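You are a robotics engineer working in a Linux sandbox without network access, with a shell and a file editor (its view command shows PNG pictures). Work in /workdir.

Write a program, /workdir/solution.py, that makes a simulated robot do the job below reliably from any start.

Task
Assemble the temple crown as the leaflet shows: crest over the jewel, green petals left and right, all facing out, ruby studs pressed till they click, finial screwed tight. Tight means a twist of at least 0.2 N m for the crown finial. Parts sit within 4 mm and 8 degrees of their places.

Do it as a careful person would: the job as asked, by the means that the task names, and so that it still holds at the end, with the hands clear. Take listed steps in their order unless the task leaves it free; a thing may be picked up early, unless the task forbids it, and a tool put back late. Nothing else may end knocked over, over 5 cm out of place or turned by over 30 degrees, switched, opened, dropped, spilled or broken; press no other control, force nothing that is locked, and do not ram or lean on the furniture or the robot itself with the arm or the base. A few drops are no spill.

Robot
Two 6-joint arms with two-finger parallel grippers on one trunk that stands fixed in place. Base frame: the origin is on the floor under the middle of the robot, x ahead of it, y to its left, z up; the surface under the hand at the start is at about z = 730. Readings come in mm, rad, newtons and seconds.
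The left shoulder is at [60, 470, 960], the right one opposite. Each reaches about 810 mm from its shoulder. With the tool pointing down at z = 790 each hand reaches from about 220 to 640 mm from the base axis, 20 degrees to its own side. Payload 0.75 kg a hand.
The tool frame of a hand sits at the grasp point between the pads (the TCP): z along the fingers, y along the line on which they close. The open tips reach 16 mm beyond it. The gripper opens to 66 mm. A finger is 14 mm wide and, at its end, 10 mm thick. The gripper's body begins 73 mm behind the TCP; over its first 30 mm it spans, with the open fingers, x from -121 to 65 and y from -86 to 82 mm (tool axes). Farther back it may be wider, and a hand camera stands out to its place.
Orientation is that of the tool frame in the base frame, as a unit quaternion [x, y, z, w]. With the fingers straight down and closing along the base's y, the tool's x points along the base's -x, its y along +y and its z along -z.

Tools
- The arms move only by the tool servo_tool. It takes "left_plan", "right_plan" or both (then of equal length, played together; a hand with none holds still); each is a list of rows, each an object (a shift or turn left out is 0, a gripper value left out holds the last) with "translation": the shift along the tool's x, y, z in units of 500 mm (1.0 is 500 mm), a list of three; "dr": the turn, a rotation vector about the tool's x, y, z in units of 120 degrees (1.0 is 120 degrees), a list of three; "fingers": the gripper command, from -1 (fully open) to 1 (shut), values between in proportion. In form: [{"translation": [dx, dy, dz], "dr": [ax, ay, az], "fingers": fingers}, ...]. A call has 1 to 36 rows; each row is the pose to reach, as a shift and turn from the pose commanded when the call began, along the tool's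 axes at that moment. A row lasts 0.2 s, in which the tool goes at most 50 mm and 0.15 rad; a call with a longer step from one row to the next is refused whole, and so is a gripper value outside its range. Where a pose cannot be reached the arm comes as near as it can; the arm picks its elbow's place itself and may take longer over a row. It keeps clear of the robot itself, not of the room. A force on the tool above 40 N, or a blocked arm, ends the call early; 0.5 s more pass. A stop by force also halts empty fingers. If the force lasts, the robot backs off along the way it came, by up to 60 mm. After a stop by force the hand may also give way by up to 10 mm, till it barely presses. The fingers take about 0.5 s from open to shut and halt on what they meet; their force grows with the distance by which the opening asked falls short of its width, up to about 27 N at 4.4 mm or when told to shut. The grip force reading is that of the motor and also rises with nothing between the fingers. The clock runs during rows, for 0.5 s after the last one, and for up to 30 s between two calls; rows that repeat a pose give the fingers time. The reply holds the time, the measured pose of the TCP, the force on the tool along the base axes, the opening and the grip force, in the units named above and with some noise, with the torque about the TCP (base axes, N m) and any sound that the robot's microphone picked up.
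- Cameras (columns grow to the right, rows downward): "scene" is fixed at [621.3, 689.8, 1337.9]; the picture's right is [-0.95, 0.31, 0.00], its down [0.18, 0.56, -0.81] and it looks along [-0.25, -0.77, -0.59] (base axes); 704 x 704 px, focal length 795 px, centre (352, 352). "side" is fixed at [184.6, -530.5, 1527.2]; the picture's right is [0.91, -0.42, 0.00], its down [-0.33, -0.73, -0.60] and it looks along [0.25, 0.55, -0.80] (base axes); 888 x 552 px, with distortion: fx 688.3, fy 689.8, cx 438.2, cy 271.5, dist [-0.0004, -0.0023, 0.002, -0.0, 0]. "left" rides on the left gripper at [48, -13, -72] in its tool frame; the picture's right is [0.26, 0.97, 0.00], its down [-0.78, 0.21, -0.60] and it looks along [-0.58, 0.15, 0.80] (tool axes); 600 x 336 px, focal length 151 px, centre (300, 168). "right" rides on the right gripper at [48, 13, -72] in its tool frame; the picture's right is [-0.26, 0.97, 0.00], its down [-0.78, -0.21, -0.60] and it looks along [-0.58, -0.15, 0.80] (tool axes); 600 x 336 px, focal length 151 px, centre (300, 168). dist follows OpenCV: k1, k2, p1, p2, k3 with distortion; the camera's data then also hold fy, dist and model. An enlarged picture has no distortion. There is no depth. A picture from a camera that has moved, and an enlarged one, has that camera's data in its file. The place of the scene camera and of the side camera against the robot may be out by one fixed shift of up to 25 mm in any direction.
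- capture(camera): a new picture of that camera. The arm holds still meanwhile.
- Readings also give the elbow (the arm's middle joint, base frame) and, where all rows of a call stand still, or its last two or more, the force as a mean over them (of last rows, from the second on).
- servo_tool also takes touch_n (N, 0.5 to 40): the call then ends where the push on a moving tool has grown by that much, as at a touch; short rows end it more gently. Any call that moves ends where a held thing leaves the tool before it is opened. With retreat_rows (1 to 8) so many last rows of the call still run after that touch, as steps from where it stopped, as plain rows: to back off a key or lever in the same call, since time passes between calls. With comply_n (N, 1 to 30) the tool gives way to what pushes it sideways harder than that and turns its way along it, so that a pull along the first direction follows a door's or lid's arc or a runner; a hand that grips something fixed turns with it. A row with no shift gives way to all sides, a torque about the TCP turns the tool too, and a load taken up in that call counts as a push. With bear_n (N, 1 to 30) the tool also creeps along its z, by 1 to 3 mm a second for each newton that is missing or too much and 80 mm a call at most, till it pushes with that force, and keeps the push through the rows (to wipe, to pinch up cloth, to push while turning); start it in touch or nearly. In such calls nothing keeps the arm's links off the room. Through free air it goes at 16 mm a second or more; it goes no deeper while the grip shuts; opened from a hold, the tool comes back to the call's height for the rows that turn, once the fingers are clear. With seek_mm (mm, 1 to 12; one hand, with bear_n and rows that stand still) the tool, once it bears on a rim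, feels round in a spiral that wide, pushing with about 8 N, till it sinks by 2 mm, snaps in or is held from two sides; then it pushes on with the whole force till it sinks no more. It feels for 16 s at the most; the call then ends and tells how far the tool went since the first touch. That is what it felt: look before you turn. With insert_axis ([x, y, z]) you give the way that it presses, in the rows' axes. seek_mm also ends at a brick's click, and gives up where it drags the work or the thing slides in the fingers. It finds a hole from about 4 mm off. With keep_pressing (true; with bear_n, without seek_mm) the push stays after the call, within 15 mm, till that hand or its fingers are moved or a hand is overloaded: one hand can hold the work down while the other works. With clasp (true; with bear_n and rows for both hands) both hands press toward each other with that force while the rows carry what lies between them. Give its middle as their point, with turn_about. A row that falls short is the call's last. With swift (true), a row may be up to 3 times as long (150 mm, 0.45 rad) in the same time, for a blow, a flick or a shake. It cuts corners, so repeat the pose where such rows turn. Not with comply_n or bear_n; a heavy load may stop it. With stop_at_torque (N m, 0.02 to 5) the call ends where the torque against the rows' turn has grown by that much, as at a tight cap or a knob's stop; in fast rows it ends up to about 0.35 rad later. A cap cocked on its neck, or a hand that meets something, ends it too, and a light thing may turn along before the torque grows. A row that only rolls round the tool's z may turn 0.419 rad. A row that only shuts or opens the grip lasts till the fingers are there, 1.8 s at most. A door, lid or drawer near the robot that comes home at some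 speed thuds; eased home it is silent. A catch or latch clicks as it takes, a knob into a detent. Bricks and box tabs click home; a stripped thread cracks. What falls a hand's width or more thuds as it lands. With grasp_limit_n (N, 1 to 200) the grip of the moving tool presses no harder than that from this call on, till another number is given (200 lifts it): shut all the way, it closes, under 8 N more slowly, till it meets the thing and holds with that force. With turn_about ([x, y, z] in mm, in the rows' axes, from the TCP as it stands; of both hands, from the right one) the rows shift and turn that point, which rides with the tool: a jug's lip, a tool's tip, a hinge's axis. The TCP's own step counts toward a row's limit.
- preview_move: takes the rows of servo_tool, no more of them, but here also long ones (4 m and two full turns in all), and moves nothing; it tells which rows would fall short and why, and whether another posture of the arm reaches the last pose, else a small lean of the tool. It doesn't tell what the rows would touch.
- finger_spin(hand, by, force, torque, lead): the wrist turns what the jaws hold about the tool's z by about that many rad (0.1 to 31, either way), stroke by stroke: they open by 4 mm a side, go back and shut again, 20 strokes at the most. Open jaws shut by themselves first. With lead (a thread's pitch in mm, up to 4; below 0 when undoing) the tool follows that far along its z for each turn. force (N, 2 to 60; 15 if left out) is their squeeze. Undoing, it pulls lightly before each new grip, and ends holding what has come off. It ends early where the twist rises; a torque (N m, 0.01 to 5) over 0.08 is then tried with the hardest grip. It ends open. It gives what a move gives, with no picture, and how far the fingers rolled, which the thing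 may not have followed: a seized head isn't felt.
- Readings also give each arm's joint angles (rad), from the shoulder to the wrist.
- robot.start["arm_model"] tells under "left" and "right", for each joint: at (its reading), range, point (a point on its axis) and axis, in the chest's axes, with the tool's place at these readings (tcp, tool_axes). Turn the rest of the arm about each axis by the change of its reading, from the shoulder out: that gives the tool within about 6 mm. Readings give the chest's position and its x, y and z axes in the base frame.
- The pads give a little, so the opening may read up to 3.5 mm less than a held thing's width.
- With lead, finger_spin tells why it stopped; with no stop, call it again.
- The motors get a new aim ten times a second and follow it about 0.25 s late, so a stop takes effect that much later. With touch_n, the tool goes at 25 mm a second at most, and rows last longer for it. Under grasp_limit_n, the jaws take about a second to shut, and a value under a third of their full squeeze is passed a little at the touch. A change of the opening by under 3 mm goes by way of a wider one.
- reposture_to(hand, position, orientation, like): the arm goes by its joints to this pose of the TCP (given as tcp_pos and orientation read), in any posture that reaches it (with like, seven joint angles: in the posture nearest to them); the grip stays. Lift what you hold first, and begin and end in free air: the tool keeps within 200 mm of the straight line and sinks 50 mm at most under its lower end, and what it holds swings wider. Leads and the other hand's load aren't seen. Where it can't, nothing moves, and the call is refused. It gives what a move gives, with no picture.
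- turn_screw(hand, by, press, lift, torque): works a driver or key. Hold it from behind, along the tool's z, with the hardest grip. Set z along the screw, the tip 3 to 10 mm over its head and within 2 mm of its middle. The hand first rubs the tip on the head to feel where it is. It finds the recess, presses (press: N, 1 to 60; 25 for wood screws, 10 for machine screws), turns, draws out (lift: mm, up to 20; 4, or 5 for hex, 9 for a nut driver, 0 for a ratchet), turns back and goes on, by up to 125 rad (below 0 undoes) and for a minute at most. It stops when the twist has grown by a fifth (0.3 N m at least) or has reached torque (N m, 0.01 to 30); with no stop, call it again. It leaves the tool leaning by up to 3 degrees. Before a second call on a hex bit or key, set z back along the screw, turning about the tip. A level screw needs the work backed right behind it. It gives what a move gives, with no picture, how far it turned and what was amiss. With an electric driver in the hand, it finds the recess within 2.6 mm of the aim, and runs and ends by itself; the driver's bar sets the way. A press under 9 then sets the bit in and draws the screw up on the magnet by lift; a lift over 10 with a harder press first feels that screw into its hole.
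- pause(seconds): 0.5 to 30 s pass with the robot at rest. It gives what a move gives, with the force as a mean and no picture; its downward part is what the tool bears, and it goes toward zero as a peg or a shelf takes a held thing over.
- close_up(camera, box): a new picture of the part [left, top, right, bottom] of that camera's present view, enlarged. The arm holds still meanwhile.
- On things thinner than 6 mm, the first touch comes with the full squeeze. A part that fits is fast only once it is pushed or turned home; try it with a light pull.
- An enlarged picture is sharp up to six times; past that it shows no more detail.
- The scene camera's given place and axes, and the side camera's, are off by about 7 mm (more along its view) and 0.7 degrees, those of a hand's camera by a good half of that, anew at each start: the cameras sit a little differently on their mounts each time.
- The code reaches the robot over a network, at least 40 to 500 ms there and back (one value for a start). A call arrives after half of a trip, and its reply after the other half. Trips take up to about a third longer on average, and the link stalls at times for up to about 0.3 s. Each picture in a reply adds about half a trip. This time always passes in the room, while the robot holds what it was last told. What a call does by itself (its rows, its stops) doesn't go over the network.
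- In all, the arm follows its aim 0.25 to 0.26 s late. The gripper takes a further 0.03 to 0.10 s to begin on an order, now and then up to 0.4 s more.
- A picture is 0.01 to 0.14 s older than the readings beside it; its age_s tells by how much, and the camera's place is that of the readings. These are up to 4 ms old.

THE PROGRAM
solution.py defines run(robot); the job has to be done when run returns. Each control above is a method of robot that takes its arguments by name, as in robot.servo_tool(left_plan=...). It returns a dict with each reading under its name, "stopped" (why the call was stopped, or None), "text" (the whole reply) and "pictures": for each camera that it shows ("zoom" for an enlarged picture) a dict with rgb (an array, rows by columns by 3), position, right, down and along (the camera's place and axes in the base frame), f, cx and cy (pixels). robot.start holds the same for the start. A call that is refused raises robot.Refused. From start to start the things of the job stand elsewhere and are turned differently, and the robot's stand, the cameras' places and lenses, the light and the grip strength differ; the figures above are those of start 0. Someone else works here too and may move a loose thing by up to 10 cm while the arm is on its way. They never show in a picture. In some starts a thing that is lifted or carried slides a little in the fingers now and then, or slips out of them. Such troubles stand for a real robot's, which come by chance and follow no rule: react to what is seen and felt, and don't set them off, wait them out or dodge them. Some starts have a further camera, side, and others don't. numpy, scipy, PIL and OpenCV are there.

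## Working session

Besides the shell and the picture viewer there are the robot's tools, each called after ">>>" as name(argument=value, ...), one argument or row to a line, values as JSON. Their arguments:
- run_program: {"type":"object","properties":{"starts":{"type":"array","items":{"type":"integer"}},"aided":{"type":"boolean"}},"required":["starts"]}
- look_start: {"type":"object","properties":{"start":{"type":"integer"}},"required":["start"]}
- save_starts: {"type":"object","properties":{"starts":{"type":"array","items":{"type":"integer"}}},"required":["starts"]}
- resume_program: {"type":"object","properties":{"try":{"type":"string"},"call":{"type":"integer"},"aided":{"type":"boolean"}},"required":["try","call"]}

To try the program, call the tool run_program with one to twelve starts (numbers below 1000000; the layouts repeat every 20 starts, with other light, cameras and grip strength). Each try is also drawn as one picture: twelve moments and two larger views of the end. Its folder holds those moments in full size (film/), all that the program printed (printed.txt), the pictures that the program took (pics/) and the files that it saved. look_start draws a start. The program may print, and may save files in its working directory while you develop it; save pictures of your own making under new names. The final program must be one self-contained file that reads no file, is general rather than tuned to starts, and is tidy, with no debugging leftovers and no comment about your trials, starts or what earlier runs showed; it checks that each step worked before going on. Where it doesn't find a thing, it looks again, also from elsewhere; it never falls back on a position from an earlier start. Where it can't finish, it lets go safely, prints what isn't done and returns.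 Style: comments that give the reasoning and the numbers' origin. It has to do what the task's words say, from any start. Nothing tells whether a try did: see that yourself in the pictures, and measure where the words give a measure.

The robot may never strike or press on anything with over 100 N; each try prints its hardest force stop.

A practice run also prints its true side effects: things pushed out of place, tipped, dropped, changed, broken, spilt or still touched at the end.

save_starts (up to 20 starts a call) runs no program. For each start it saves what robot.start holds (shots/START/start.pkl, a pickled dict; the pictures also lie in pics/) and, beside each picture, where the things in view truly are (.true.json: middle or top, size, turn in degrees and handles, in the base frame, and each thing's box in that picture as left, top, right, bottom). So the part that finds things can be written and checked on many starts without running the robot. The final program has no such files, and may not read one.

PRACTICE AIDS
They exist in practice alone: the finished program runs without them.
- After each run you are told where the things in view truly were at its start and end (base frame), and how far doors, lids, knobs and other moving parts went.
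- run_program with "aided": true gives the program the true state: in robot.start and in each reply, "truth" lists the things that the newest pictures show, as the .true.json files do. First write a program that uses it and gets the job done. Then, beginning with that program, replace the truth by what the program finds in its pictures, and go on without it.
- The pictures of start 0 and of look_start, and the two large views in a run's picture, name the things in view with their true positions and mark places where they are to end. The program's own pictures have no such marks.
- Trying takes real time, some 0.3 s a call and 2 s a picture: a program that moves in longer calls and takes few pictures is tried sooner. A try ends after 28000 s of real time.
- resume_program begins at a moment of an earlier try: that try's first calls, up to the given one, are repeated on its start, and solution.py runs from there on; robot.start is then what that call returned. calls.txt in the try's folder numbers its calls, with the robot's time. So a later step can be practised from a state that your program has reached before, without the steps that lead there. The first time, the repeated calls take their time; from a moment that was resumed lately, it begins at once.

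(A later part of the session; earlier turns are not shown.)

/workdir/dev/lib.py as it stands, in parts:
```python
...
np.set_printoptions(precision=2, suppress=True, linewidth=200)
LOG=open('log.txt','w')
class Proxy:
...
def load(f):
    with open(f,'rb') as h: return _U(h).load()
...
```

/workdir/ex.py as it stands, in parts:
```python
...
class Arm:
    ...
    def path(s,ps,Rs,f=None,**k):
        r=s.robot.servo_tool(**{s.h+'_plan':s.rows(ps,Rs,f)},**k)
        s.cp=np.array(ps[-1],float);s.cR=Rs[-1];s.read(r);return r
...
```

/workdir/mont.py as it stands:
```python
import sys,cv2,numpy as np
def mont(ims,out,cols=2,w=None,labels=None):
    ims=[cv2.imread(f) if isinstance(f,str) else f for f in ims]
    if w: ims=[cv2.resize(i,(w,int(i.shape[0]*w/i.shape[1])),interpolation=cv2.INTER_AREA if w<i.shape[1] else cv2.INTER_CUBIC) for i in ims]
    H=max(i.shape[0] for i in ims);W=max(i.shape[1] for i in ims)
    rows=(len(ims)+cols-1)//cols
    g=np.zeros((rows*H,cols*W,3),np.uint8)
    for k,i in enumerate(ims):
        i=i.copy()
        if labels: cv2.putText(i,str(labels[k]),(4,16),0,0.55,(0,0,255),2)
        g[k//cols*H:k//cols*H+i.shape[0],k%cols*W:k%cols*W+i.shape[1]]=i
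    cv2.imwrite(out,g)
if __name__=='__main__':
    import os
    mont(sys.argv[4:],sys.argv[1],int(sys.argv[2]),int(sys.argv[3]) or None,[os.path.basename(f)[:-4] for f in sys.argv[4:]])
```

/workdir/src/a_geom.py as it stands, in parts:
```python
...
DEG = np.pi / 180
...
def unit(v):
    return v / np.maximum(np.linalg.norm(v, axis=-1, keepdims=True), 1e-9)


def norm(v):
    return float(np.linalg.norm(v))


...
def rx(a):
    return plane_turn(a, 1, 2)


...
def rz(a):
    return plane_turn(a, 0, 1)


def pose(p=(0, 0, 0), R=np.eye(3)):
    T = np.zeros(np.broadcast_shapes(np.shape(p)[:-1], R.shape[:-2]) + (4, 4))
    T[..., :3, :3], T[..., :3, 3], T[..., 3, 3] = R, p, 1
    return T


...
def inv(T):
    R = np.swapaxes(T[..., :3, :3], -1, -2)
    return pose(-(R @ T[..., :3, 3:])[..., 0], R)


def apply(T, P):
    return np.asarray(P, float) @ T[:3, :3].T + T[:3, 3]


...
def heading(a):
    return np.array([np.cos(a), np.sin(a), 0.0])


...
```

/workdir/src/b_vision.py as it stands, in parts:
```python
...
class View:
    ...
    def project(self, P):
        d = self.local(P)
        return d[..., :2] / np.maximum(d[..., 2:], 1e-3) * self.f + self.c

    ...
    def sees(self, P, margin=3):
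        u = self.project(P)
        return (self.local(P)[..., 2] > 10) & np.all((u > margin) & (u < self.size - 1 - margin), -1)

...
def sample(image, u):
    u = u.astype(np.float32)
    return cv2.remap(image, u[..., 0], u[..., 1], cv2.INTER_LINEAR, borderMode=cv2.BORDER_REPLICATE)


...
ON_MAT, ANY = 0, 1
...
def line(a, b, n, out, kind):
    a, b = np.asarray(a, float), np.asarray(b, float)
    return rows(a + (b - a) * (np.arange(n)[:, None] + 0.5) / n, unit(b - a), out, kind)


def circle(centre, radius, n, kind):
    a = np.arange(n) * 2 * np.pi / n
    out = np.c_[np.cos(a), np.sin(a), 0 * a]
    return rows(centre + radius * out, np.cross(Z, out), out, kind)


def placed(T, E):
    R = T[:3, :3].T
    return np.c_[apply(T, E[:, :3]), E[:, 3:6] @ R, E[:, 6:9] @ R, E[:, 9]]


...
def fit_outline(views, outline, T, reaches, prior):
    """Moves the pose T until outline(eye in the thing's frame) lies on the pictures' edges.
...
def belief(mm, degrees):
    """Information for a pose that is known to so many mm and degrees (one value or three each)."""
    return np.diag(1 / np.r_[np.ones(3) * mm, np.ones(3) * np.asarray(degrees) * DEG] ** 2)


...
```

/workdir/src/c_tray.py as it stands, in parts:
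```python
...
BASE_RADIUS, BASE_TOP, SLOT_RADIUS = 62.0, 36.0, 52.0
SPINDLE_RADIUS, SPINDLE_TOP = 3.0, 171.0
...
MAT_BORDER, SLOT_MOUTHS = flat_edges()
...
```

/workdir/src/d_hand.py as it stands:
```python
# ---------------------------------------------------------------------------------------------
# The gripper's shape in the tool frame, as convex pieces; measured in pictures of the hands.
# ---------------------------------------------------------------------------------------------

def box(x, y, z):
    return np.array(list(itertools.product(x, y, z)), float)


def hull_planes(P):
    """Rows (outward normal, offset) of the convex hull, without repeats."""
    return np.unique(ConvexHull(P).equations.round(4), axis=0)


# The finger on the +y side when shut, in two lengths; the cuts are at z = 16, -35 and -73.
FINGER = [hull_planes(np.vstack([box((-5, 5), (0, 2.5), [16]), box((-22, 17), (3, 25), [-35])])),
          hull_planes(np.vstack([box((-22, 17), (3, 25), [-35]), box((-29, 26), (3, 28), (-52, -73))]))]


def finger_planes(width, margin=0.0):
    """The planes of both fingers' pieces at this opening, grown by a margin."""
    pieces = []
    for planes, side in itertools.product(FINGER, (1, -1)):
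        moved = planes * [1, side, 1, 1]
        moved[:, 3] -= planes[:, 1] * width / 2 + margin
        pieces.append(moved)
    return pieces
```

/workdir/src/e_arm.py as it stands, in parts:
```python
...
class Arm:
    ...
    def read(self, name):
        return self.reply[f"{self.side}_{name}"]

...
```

>>> run_program(
  starts=[19,1,14],
  aided=true,
)

```text
start 19: the program ran to its end; ended at 13 s after 13 calls; force stops 0; side effects: none; picture: runs/010_start19/film.png
truly, at the start (base frame, mm): red petal middle [342.0, -176.0, 780.0], turned -90.0 degrees; green petal middle [342.0, -246.0, 780.0], turned -90.0 degrees; red petal middle [342.0, -316.0, 780.0], turned -90.0 degrees; red petal middle [412.0, -176.0, 780.0], turned -90.0 degrees; red petal middle [412.0, -246.0, 780.0], turned -90.0 degrees; green petal middle [412.0, -316.0, 780.0], turned -90.0 degrees; gold crest middle [492.0, -186.0, 791.0], turned -90.0 degrees; halo middle [567.0, -301.0, 828.0], turned -90.0 degrees; wide tier middle [344.0, 129.0, 773.0], turned 10.0 degrees; round tier middle [326.0, 244.0, 761.0], turned -88.0 degrees; beaded ring middle [447.0, 161.0, 751.0], turned 43.0 degrees; small tier middle [531.0, 160.0, 758.0], turned -16.0 degrees; ruby stud middle [522.0, 24.0, 760.0], turned -90.0 degrees; ruby stud middle [522.0, -26.0, 760.0], turned -90.0 degrees; ruby stud middle [522.0, -76.0, 760.0], turned -90.0 degrees; ruby stud middle [572.0, 24.0, 760.0], turned -90.0 degrees
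truly, at the end (base frame, mm): red petal middle [342.0, -176.0, 780.0], turned -90.0 degrees; green petal middle [342.0, -246.0, 780.0], turned -90.0 degrees; red petal middle [342.0, -316.0, 780.0], turned -90.0 degrees; red petal middle [412.0, -176.0, 780.0], turned -90.0 degrees; red petal middle [412.0, -246.0, 780.0], turned -90.0 degrees; green petal middle [412.0, -316.0, 780.0], turned -90.0 degrees; gold crest middle [492.0, -186.0, 791.0], turned -90.0 degrees; halo middle [567.0, -301.0, 828.0], turned -90.0 degrees; wide tier middle [344.0, 129.0, 773.0], turned 10.0 degrees; round tier middle [326.0, 244.0, 761.0], turned -88.0 degrees; beaded ring middle [447.0, 161.0, 751.0], turned 43.0 degrees; small tier middle [531.0, 160.0, 758.0], turned -16.0 degrees; ruby stud middle [522.0, 24.0, 760.0], turned -90.0 degrees; ruby stud middle [522.0, -26.0, 760.0], turned -90.0 degrees; ruby stud middle [522.0, -76.0, 760.0], turned -90.0 degrees; ruby stud middle [572.0, 24.0, 760.0], turned -90.0 degrees

start 1: the program ran to its end; ended at 17 s after 13 calls; force stops 0; side effects: none; picture: runs/010_start1/film.png
truly, at the start (base frame, mm): red petal middle [292.0, -126.0, 780.0], turned -90.0 degrees; green petal middle [292.0, -196.0, 780.0], turned -90.0 degrees; red petal middle [292.0, -266.0, 780.0], turned -90.0 degrees; red petal middle [362.0, -126.0, 780.0], turned -90.0 degrees; red petal middle [362.0, -196.0, 780.0], turned -90.0 degrees; green petal middle [362.0, -266.0, 780.0], turned -90.0 degrees; gold crest middle [442.0, -136.0, 791.0], turned -90.0 degrees; halo middle [517.0, -251.0, 828.0], turned -90.0 degrees; wide tier middle [347.0, 150.0, 773.0], turned 173.0 degrees; round tier middle [412.0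, 263.0, 761.0], turned 126.0 degrees; beaded ring middle [491.0, 304.0, 751.0], turned -68.0 degrees; small tier middle [429.0, 443.0, 743.0], turned -76.0 degrees; ruby stud middle [472.0, 74.0, 760.0], turned -90.0 degrees; ruby stud middle [472.0, 24.0, 760.0], turned -90.0 degrees; ruby stud middle [472.0, -26.0, 760.0], turned -90.0 degrees; ruby stud middle [522.0, 74.0, 760.0], turned -90.0 degrees
truly, at the end (base frame, mm): red petal middle [292.0, -126.0, 780.0], turned -90.0 degrees; green petal middle [292.0, -196.0, 780.0], turned -90.0 degrees; red petal middle [292.0, -266.0, 780.0], turned -90.0 degrees; red petal middle [362.0, -126.0, 780.0], turned -90.0 degrees; red petal middle [362.0, -196.0, 780.0], turned -90.0 degrees; green petal middle [362.0, -266.0, 780.0], turned -90.0 degrees; gold crest middle [442.0, -136.0, 791.0], turned -90.0 degrees; halo middle [517.0, -251.0, 828.0], turned -90.0 degrees; wide tier middle [347.0, 150.0, 773.0], turned 173.0 degrees; round tier middle [412.0, 263.0, 761.0], turned 126.0 degrees; beaded ring middle [491.0, 304.0, 751.0], turned -68.0 degrees; small tier middle [429.0, 443.0, 743.0], turned -76.0 degrees; ruby stud middle [472.0, 74.0, 760.0], turned -90.0 degrees; ruby stud middle [472.0, 24.0, 760.0], turned -90.0 degrees; ruby stud middle [472.0, -26.0, 760.0], turned -90.0 degrees; ruby stud middle [522.0, 74.0, 760.0], turned -90.0 degrees

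start 14: the program ran to its end; ended at 13 s after 13 calls; force stops 0; side effects: none; picture: runs/010_start14/film.png
truly, at the start (base frame, mm): red petal middle [342.0, -126.0, 780.0], turned -90.0 degrees; green petal middle [342.0, -196.0, 780.0], turned -90.0 degrees; red petal middle [342.0, -266.0, 780.0], turned -90.0 degrees; red petal middle [412.0, -126.0, 780.0], turned -90.0 degrees; red petal middle [412.0, -196.0, 780.0], turned -90.0 degrees; green petal middle [412.0, -266.0, 780.0], turned -90.0 degrees; gold crest middle [492.0, -136.0, 791.0], turned -90.0 degrees; halo middle [567.0, -251.0, 828.0], turned -90.0 degrees; wide tier middle [381.0, 284.0, 773.0], turned -105.0 degrees; round tier middle [423.0, 476.0, 746.0], turned -153.0 degrees; beaded ring middle [583.0, 235.0, 751.0], turned 116.0 degrees; small tier middle [299.0, 380.0, 758.0], turned -93.0 degrees; ruby stud middle [522.0, 74.0, 760.0], turned -90.0 degrees; ruby stud middle [522.0, 24.0, 760.0], turned -90.0 degrees; ruby stud middle [522.0, -26.0, 760.0], turned -90.0 degrees; ruby stud middle [572.0, 74.0, 760.0], turned -90.0 degrees
truly, at the end (base frame, mm): red petal middle [342.0, -126.0, 780.0], turned -90.0 degrees; green petal middle [342.0, -196.0, 780.0], turned -90.0 degrees; red petal middle [342.0, -266.0, 780.0], turned -90.0 degrees; red petal middle [412.0, -126.0, 780.0], turned -90.0 degrees; red petal middle [412.0, -196.0, 780.0], turned -90.0 degrees; green petal middle [412.0, -266.0, 780.0], turned -90.0 degrees; gold crest middle [492.0, -136.0, 791.0], turned -90.0 degrees; halo middle [567.0, -251.0, 828.0], turned -90.0 degrees; wide tier middle [381.0, 284.0, 773.0], turned -105.0 degrees; round tier middle [423.0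, 476.0, 746.0], turned -153.0 degrees; beaded ring middle [583.0, 235.0, 751.0], turned 116.0 degrees; small tier middle [299.0, 380.0, 758.0], turned -93.0 degrees; ruby stud middle [522.0, 74.0, 760.0], turned -90.0 degrees; ruby stud middle [522.0, 24.0, 760.0], turned -90.0 degrees; ruby stud middle [522.0, -26.0, 760.0], turned -90.0 degrees; ruby stud middle [572.0, 74.0, 760.0], turned -90.0 degrees
```

```bash
cd /workdir; cat runs/010_start{19,1,14}/log.txt | cut -c1-200; python3 mont.py v/a.png 4 480 runs/010_start{19,1,14}/scene_{round,small,beaded,finial}.png
```

```text
[3 6] scene 0.7217928902627512 [183.73 742.78 368.15]
[3 6] {'name': 'wide tier', 'centre': [344.0, 129.0, 773.0], 'size': [90.0, 90.0, 56.0], 'yaw': 10.0, 'tilt': 0, 'foot_top_z': [745.0, 801.0]}
[4 6] {'name': 'round tier', 'centre': [326.0, 244.0, 761.0], 'size': [54.0, 54.0, 32.0], 'yaw': -88.0, 'tilt': 0, 'foot_top_z': [745.0, 777.0]}
[5 6] {'name': 'small tier', 'centre': [531.0, 160.0, 758.0], 'size': [39.0, 39.0, 27.0], 'yaw': -16.0, 'tilt': 0, 'foot_top_z': [745.0, 772.0]}
[6 6] {'name': 'beaded ring', 'centre': [447.0, 161.0, 751.0], 'size': [42.0, 42.0, 13.0], 'yaw': 43.0, 'tilt': 0, 'foot_top_z': [745.0, 758.0]}
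[7 6] {'name': 'halo', 'centre': [567.0, -301.0, 828.0], 'size': [97.0, 4.0, 156.0], 'yaw': -90.0, 'tilt': 0, 'foot_top_z': [750.0, 906.0]}
[8 6] finial [208.29 222.03  15.  ]
[13 6] side 0.3313161875945537 [-303.03  806.16  927.51]
[3 7] scene 0.8411497730711044 [262.22 731.53 627.51]
[3 7] {'name': 'wide tier', 'centre': [347.0, 150.0, 773.0], 'size': [90.0, 90.0, 56.0], 'yaw': 173.0, 'tilt': 0, 'foot_top_z': [745.0, 801.0]}
[4 7] {'name': 'round tier', 'centre': [412.0, 263.0, 761.0], 'size': [54.0, 54.0, 32.0], 'yaw': 126.0, 'tilt': 0, 'foot_top_z': [745.0, 777.0]}
[5 7] {'name': 'small tier', 'centre': [429.0, 443.0, 743.0], 'size': [39.0, 39.0, 27.0], 'yaw': -76.0, 'tilt': 180, 'foot_top_z': [730.0, 757.0]}
[6 7] {'name': 'beaded ring', 'centre': [491.0, 304.0, 751.0], 'size': [42.0, 42.0, 13.0], 'yaw': -68.0, 'tilt': 0, 'foot_top_z': [745.0, 758.0]}
[7 7] {'name': 'halo', 'centre': [517.0, -251.0, 828.0], 'size': [97.0, 4.0, 156.0], 'yaw': -90.0, 'tilt': 0, 'foot_top_z': [750.0, 906.0]}
[8 7] finial [190.77 105.    15.  ]
[13 7] side 0.8396369137670197 [-410.4   997.43  811.1 ]
[3 7] scene 0.869701726844584 [  40.42 -476.06  858.76]
[3 7] {'name': 'wide tier', 'centre': [381.0, 284.0, 773.0], 'size': [90.0, 90.0, 56.0], 'yaw': -105.0, 'tilt': 0, 'foot_top_z': [745.0, 801.0]}
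[4 7] {'name': 'round tier', 'centre': [423.0, 476.0, 746.0], 'size': [54.0, 54.0, 32.0], 'yaw': -153.0, 'tilt': 180, 'foot_top_z': [730.0, 762.0]}
[5 7] {'name': 'small tier', 'centre': [299.0, 380.0, 758.0], 'size': [39.0, 39.0, 27.0], 'yaw': -93.0, 'tilt': 0, 'foot_top_z': [745.0, 772.0]}
[6 7] {'name': 'beaded ring', 'centre': [583.0, 235.0, 751.0], 'size': [42.0, 42.0, 13.0], 'yaw': 116.0, 'tilt': 0, 'foot_top_z': [745.0, 758.0]}
[7 7] {'name': 'halo', 'centre': [567.0, -251.0, 828.0], 'size': [97.0, 4.0, 156.0], 'yaw': -90.0, 'tilt': 0, 'foot_top_z': [750.0, 906.0]}
[8 7] finial [142.33  85.42  15.  ]
[13 7] side 0.6818181818181818 [-320.79  876.87  386.62]
```

View /workdir/v/a.png

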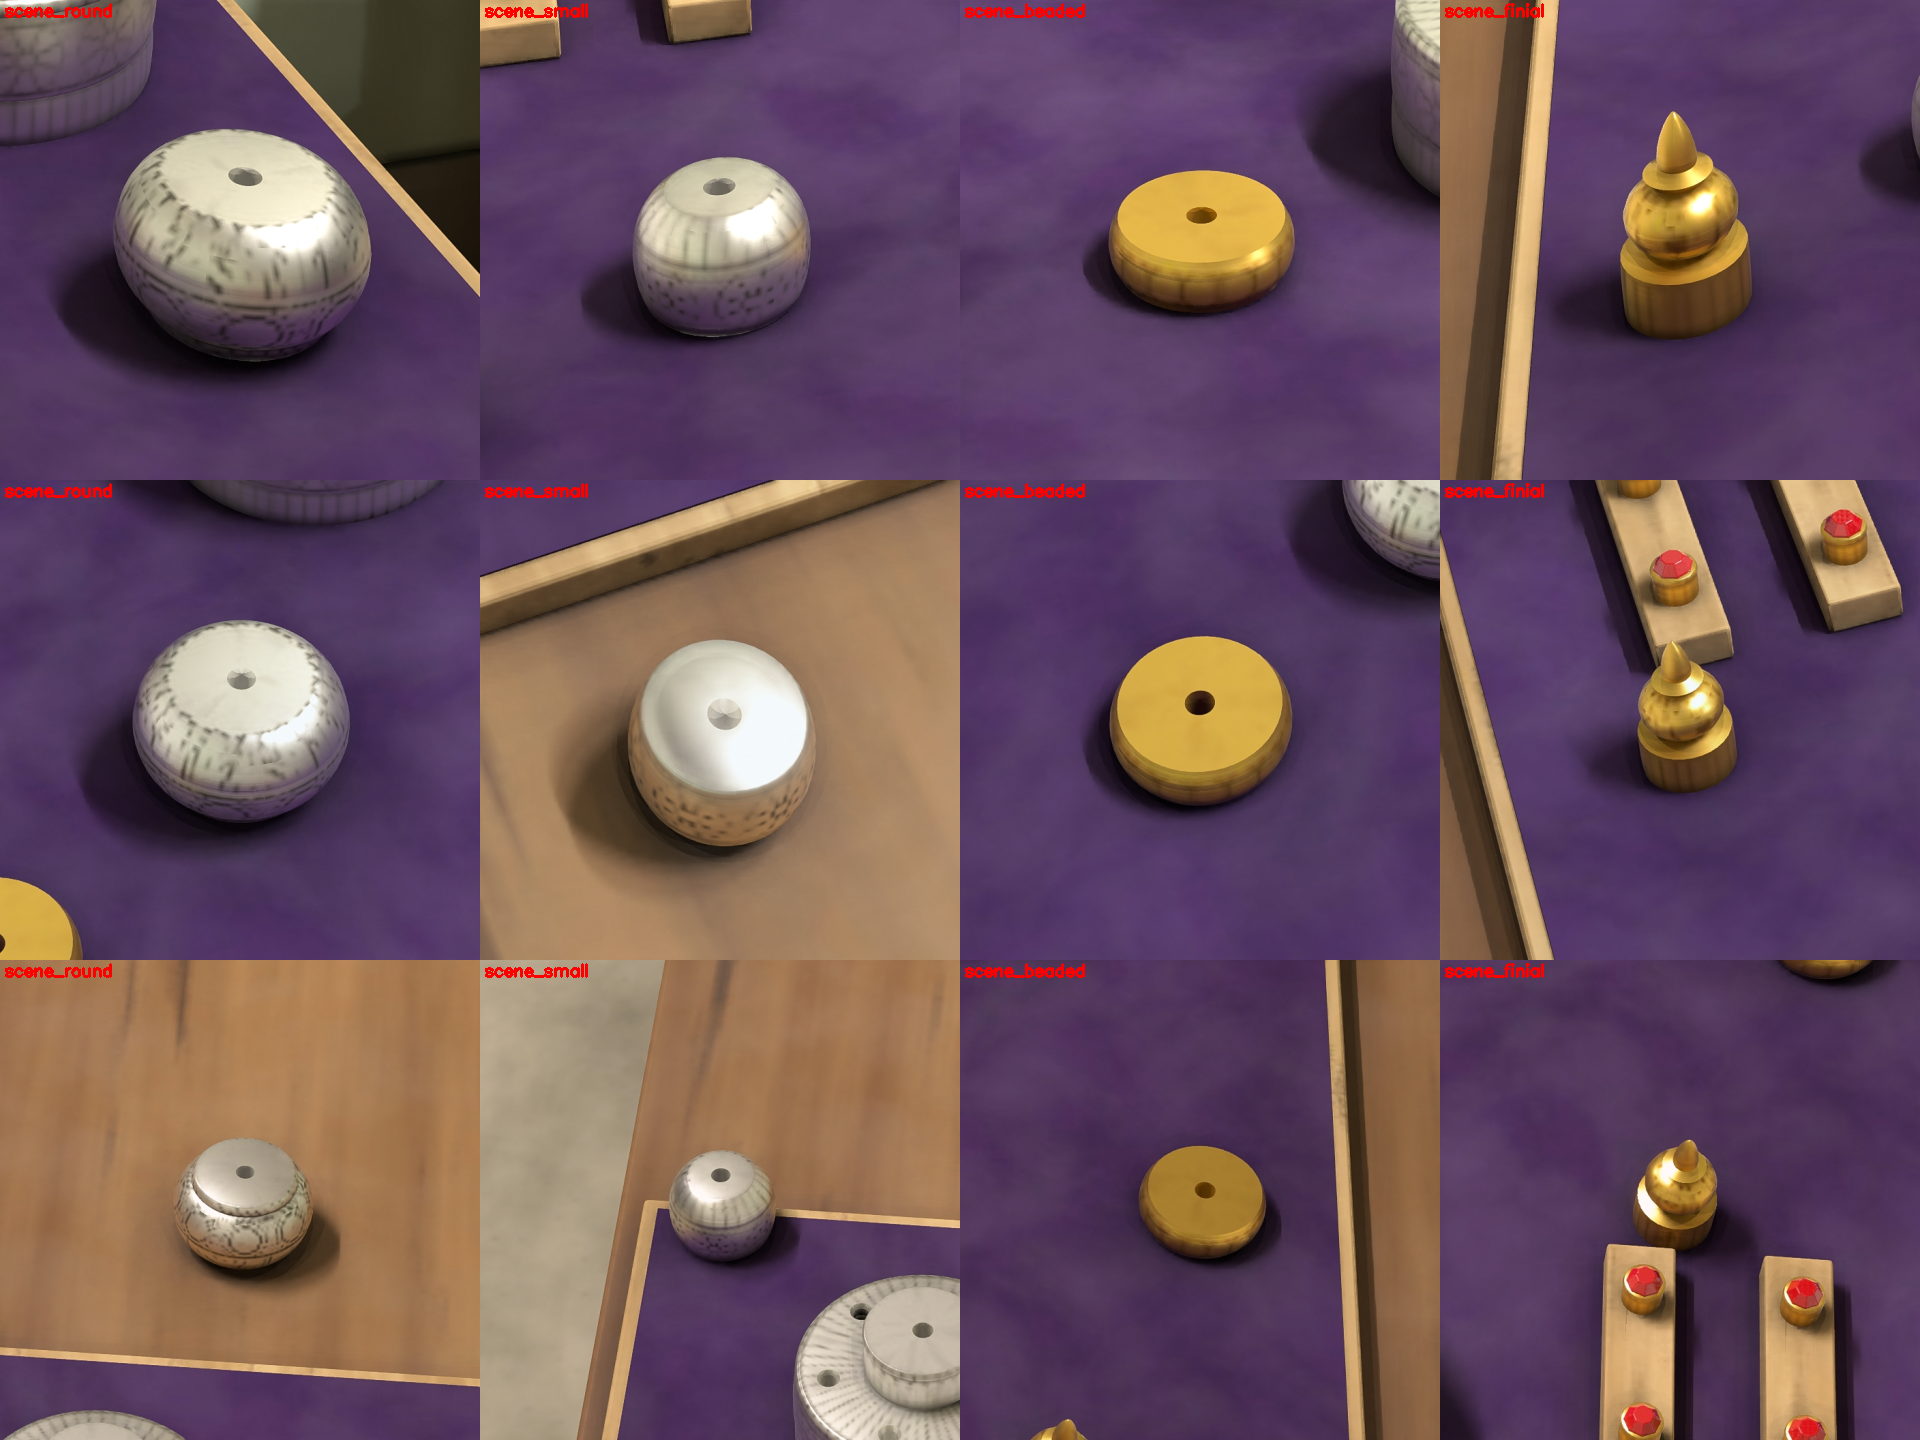

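```bash
cd /workdir
cat > src/c_shape.py <<'E'
# ---------------------------------------------------------------------------------------------
# Shapes: unions of convex pieces, which give outlines, hide things and stand in the way
# ---------------------------------------------------------------------------------------------

def box(x, y, z):
    return np.array(list(itertools.product(x, y, z)), float)


def plate(profile, thickness=4.0):
    """Corners of a flat piece across x, from (half width, z) pairs."""
    return np.vstack([box((-thickness / 2, thickness / 2), (-w, w), [z]) for w, z in profile])


def lathe(profile, sides=40):
    """Corners of a piece that is round about z, from (radius, z) pairs."""
    return np.vstack([r * heading(np.arange(sides) * 2 * np.pi / sides) + z * Z for r, z in profile])


def depth_outside(planes, P):
    """How far points are outside a convex piece (a little less off its edges); below 0 inside."""
    return (P @ planes[:, :3].T + planes[:, 3]).max(-1)


def crosses(planes, eye, P):
    """Which sight lines from the eye to the points go through a convex piece."""
    speed = (P - eye) @ planes[:, :3].T
    t = -(planes[:, :3] @ eye + planes[:, 3]) / np.where(np.abs(speed) < 1e-9, 1e-9, speed)
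    # A line is inside between the last plane that it enters and the first that it leaves.
    return np.where(speed < 0, t, 0).max(1) < np.minimum(np.where(speed >= 0, t, 1).min(1), 1)


class Shape:
    """pieces: corner points of each convex piece.  marks: outline rows drawn on faces that look
    along +z (holes and slots), or along -z where they lie at the very bottom."""

    def __init__(self, pieces, kind=ANY, marks=np.zeros((0, 10)), spacing=2.0):
        self.planes, self.marks = [], marks
        edges, faces, owners, surface = [], [], [], []
        for index, corners in enumerate(pieces):
            hull = ConvexHull(corners)
            self.planes.append(np.unique(hull.equations.round(4), axis=0))
            for i, k in itertools.product(range(len(hull.simplices)), range(3)):
                j = hull.neighbors[i, k]
                a, b = corners[np.delete(hull.simplices[i], k)]
                n1, n2 = hull.equations[[i, j], :3]
                if i < j and n1 @ n2 < 0.9999:
                    count = int(norm(b - a) / spacing) + 1
                    edges.append(line(a, b, count, unit(n1 + n2), kind))
                    faces += [(n1, n2)] * count
                    owners += [index] * count
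            surface.append(corners[hull.vertices])
        edges, faces, owners = np.vstack(edges), np.array(faces), np.array(owners)
        # An edge that runs along or into another piece isn't one of the whole.
        free = np.all([(owners == i) | (depth_outside(planes, edges[:, :3]) > 0.2)
                       for i, planes in enumerate(self.planes)], 0)
        self.edges, self.faces, self.owners = edges[free], faces[free], owners[free]
        self.sharp = (self.faces[:, 0] * self.faces[:, 1]).sum(1) < np.cos(35 * DEG)
        points = np.vstack(surface + [edges[:, :3]])
        self.points = points[np.unique((points / (2 * spacing)).round(), axis=0, return_index=True)[1]]
        self.low, self.high = points.min(0), points.max(0)
        self.middle = (self.low + self.high) / 2
        self.radius = np.linalg.norm(points - self.middle, axis=1).max()

    def outline(self, eye):
        """The contour, the sharp edges and the marks that show from there."""
        facing = np.einsum("nij,nj->ni", self.faces, eye - self.edges[:, :3]) > 0
        contour = facing[:, 0] != facing[:, 1]
        shown = contour | (facing[:, 0] & self.sharp)
        E, owners = self.edges[shown], self.owners[shown]
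        E[~contour[shown], 9] = ANY
        up = np.where(self.marks[:, 2] > self.low[2], 1, -1)
        marks = self.marks[up * unit(eye - self.marks[:, :3])[:, 2] > 0.15]
        E, owners = np.vstack([E, marks]), np.r_[owners, [-1] * len(marks)]
        for i, planes in enumerate(self.planes if len(self.planes) > 1 else ()):
            seen = (owners == i) | ~crosses(planes + [0, 0, 0, 0.1], eye, E[:, :3])
            E, owners = E[seen], owners[seen]
        return E

    def hides(self, T, eye, P, margin=0.0):
        """Which points the shape at the pose T hides from the eye."""
        eye, P = apply(inv(T), eye), apply(inv(T), P)
        off = np.linalg.norm(np.cross(unit(P - eye), self.middle - eye), axis=1)
        near, hidden = np.flatnonzero(off < self.radius + margin), np.zeros(len(P), bool)
        for planes in self.planes if len(near) else ():
            hidden[near] |= crosses(planes - [0, 0, 0, margin], eye, P[near])
        return hidden

    def distance(self, P):
        """How far the nearest of these points (in the shape's frame) is from it; 99 mm at most."""
        P = P[np.linalg.norm(P - self.middle, axis=1) < self.radius + 40]
        return min(depth_outside(planes, P).min(initial=99.0) for planes in self.planes)
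E
python3 - <<'E'
s=open('/workdir/src/a_geom.py').read()
s=s.replace("    return np.array([np.cos(a), np.sin(a), 0.0])","    return np.stack([np.cos(a), np.sin(a), np.zeros_like(a)], -1)")
open('/workdir/src/a_geom.py','w').write(s)
E
mv src/c_tray.py src/d_tray.py; mv src/d_hand.py src/e_hand.py; mv src/e_arm.py src/f_arm.py
cat > dev/off.py <<'E'
# offline environment: all sources + dev lib
import glob,os
os.environ.setdefault('OMP_NUM_THREADS','1')
for _f in sorted(glob.glob('/workdir/src/[a-z]_*.py')): exec(compile(open(_f).read(),_f,'exec'))
exec(open('/workdir/dev/lib.py').read().replace("LOG=open('log.txt','w')","LOG=sys.stdout"))
sys.path.insert(0,'/workdir')
from mont import mont
def draw(view,E=None,scale=1,col=(0,255,0),img=None,r=1):
    if img is None: img=cv2.resize(view.rgb[...,::-1],None,fx=scale,fy=scale,interpolation=cv2.INTER_CUBIC).copy()
    if E is not None and len(E):
        E=E[view.sees(E[:,:3],-50)]
        for u in (view.project(E[:,:3])+0.5)*scale-0.5: cv2.circle(img,(int(u[0]*8),int(u[1]*8)),int(r*8),col,-1,cv2.LINE_AA,3)
    return img
def ol(shape,T,view): return placed(T,shape.outline(apply(inv(T),view.eye)))
def crop(view,img,P,half,scale=1):
    u=((view.project(P)+.5)*scale).astype(int); im=cv2.copyMakeBorder(img,half,half,half,half,cv2.BORDER_CONSTANT)
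    u=np.clip(u,0,np.array(img.shape[1::-1])); return im[u[1]:u[1]+2*half,u[0]:u[0]+2*half]
def rectify(view,P,half=(35,35),k=10,normal=None):
    """picture resampled on the vertical plane through P; grid every 5 mm"""
    n=unit((view.eye-P)*[1,1,0]) if normal is None else normal; e=np.cross(Z,n)
    a,b=np.meshgrid(np.arange(-half[0],half[0],1/k),np.arange(half[1],-half[1],-1/k))
    Q=P+a[...,None]*e+b[...,None]*Z
    im=sample(view.rgb,view.project(Q))[...,::-1].copy()
    for x in range(-half[0]//5*5,half[0],5): cv2.line(im,(int((x+half[0])*k),0),(int((x+half[0])*k),8 if x%10 else 16),(0,255,255))
    return im
E
cat > t4.py <<'E'
exec(open('dev/off.py').read())
PR={'round':[(19.5,0),(20,3),(25,9),(27,16),(26,22),(22,28),(17.5,32)],
'small':[(17,0),(19,5),(19.5,10),(18.5,16),(15.5,22),(10.5,27)],
'beaded':[(19,0),(20.6,3.5),(21,6.5),(20.6,9.5),(19,13)],}
O={19:(392,-26,745),1:(342,24,745),14:(392,24,745)}
import re
ims=[]
for n,pr in PR.items():
    H=pr[-1][1]
    S=Shape([lathe(pr)],marks=np.vstack([circle(H*Z,3.5,12,ANY),circle(0*Z,3.5,12,ANY),circle(H*Z,pr[-1][0],40,ANY)]))
    for st in (19,1,14):
        v=load(f'runs/010_start{st}/scene_{n}.pkl')
        t=[eval(l.split('] ',1)[1]) for l in open(f'runs/010_start{st}/log.txt') if "'"+n in l][0]
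        R=rx(np.pi) if t['tilt']>90 else np.eye(3)
        T=pose(np.array(t['centre'])-O[st]-R@[0,0,H/2],R); T[2,3]=t['foot_top_z'][int(t['tilt']>90)]-745
        f=fit_outline([v],S.outline,T,[20,14,8,5,3],belief([5,5,.01],.01)); print(n,st,f.T[:3,3]-T[:3,3],f.share)
        ims.append(cv2.resize(crop(v,draw(v,ol(S,f.T,v),2,r=1.3),apply(f.T,[0,0,H/2]),int(2*38*v.f/norm(v.eye-T[:3,3])),2),(600,600)))
mont(ims,'v/a.png',3)
E
python3 t4.py
```

```text
round 19 [-0.14 -0.64  0.  ] 0.32786885245901637
round 1 [-0.35 -0.39  0.  ] 0.3916349809885932
round 14 [ 0.58 -1.38  0.  ] 0.5918367346938775
small 19 [ 0.09 -0.25  0.  ] 0.3010752688172043
small 1 [0.59 0.24 0.  ] 0.16853932584269662
small 14 [0.31 0.53 0.  ] 0.205
beaded 19 [0.12 0.38 0.  ] 0.30927835051546393
beaded 1 [0.42 0.19 0.  ] 0.32673267326732675
beaded 14 [ 0.24 -0.82  0.  ] 0.297029702970297
```

View /workdir/v/a.png

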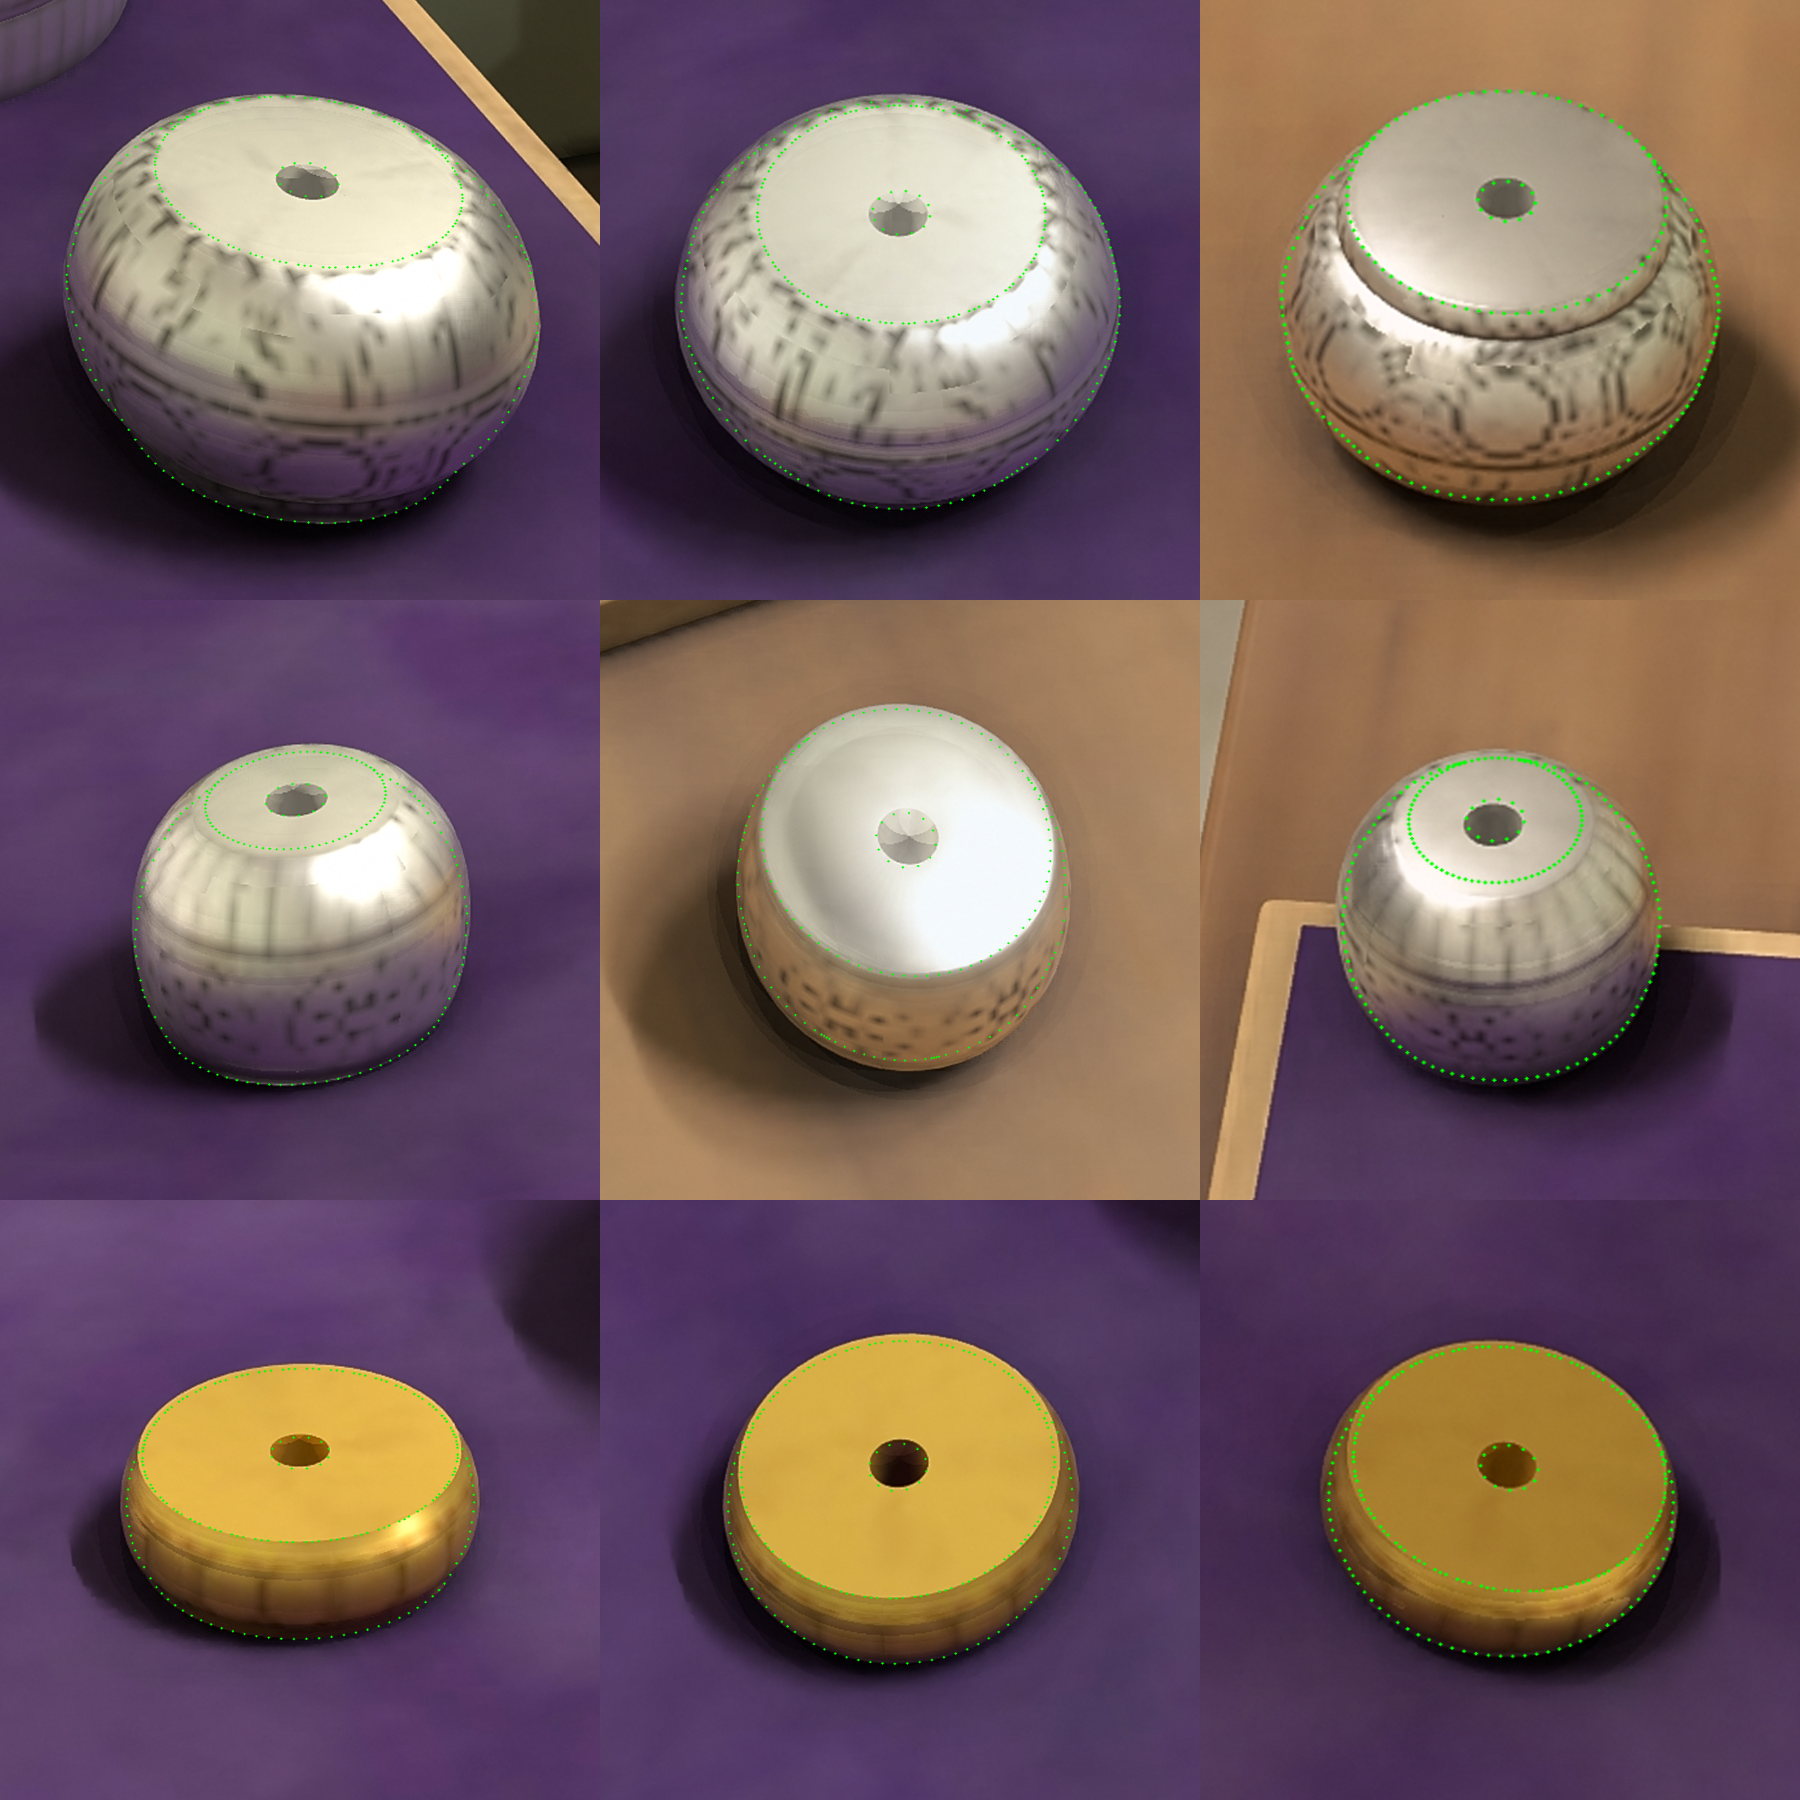

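```bash
cd /workdir; cat > src/g_parts.py <<'E'
# ---------------------------------------------------------------------------------------------
# The parts' shapes, measured in close-ups.  A part's origin is where it bears when assembled.
# ---------------------------------------------------------------------------------------------

def hole(x, y, z, radius=3.5):
    return circle(np.array([x, y, z]), radius, 14, ANY)


def bead(profile, kind=ANY):
    """A tier or ring with a 7 mm hole down its middle."""
    return Shape([lathe(profile)], kind, np.vstack([hole(0, 0, 0), hole(0, 0, profile[-1][1])]))


def leaf(blade):
    """A flat part with its face toward -x and a 14 x 15 mm tab."""
    return Shape([plate(blade), plate([(7, -15), (7, 0)])], spacing=1.2)


STUD_CIRCLE, WIDE_SHOULDER = 31.0, 40.0
STUD_HOLES = STUD_CIRCLE * heading(np.arange(30, 360, 60) * DEG) + WIDE_SHOULDER * Z
BASE = Shape([lathe([(62, 0), (62, BASE_TOP)], 60), lathe([(3, BASE_TOP), (3, SPINDLE_TOP)], 16)], ANY, SLOT_MOUTHS)
PETAL = leaf([(12.5, 0), (16, 6), (18, 14), (16.5, 24), (13, 32), (0, 46)])
CREST = leaf([(13.5, 0), (17, 8), (19, 20), (17.5, 35), (14, 46), (0, 68)])
HALO = Shape([plate([(48.5 * np.sin(a), 92.5 - 48.5 * np.cos(a)) for a in np.arange(0, 181, 10) * DEG]),
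              plate([(9, 0), (9, 50)]), plate([(7, -15), (7, 0)])])
WIDE_TIER = Shape([lathe([(45, 0), (45, WIDE_SHOULDER)], 60), lathe([(20, WIDE_SHOULDER), (20, 56)])], ANY,
                  np.vstack([hole(0, 0, 56)] + [hole(*p, 3.8) for p in STUD_HOLES]))
ROUND_TIER = bead([(19.5, 0), (24.5, 8.5), (27, 14), (27.4, 17.5), (26.3, 22.5), (23, 28), (18, 32)])
RING = bead([(19.3, 0), (21, 3.5), (21.6, 6.5), (21, 9.5), (19.3, 13)])
SMALL_TIER = bead([(17.5, 0), (19, 4.5), (19.8, 10), (19.3, 15), (17, 21), (12, 27)])
STUD = Shape([lathe([(6.5, 0), (6.5, 8.5)], 20), lathe([(5.5, 8.5), (5.5, 10), (3, 13)], 20), lathe([(2.5, -7), (2.5, 0)], 12)],
             spacing=1.0)
FINIAL = Shape([lathe([(14, 0), (14, 14)], 30), lathe([(7, 14), (11, 18), (12.5, 23), (11, 28), (6, 33)], 30),
                lathe([(7.5, 33), (5, 35)], 20), lathe([(4.5, 35), (3.8, 41), (0.3, 48)], 16)], spacing=1.5)
E
cat > t4.py <<'E'
t0=__import__('time').time()
exec(open('dev/off.py').read()); print(time.time()-t0)
ims=[]
def show(st,n,S,T,half,fit=True,mid=None,prior=belief([5,5,.01],.01)):
    v=load(f'runs/010_start{st}/scene_{n}.pkl')
    if fit: f=fit_outline([v],S.outline,T,[20,14,8,5,3],prior); print(n,st,f.T[:3,3],f.share); T=f.T
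    k=3
    ims.append(cv2.resize(crop(v,draw(v,ol(S,T,v),k,r=1.3),apply(T,S.middle if mid is None else mid),int(k*half*v.f/norm(v.eye-T[:3,3])),k),(640,640)))
show(19,'finial',FINIAL,pose([208,222,0]),32)
show(1,'finial',FINIAL,pose([190,105,0]),32)
show(19,'studs',STUD,pose([180,50,12]),15,False)
show(19,'wide',WIDE_TIER,pose([344-392,129+26,0],rz(40*DEG)),55)
show(19,'base',BASE,pose(),72,False,[0,0,20])
show(19,'spindle',BASE,pose(),18,False,[0,0,162])
mont(ims,'v/a.png',3)
E
python3 t4.py
```

```text
0.8694007396697998
finial 19 [206.98 221.23  -0.  ] 0.20816326530612245
finial 1 [190.93 104.43  -0.  ] 0.21875
wide 19 [-47.94 154.72  -0.  ] 0.33476394849785407
```

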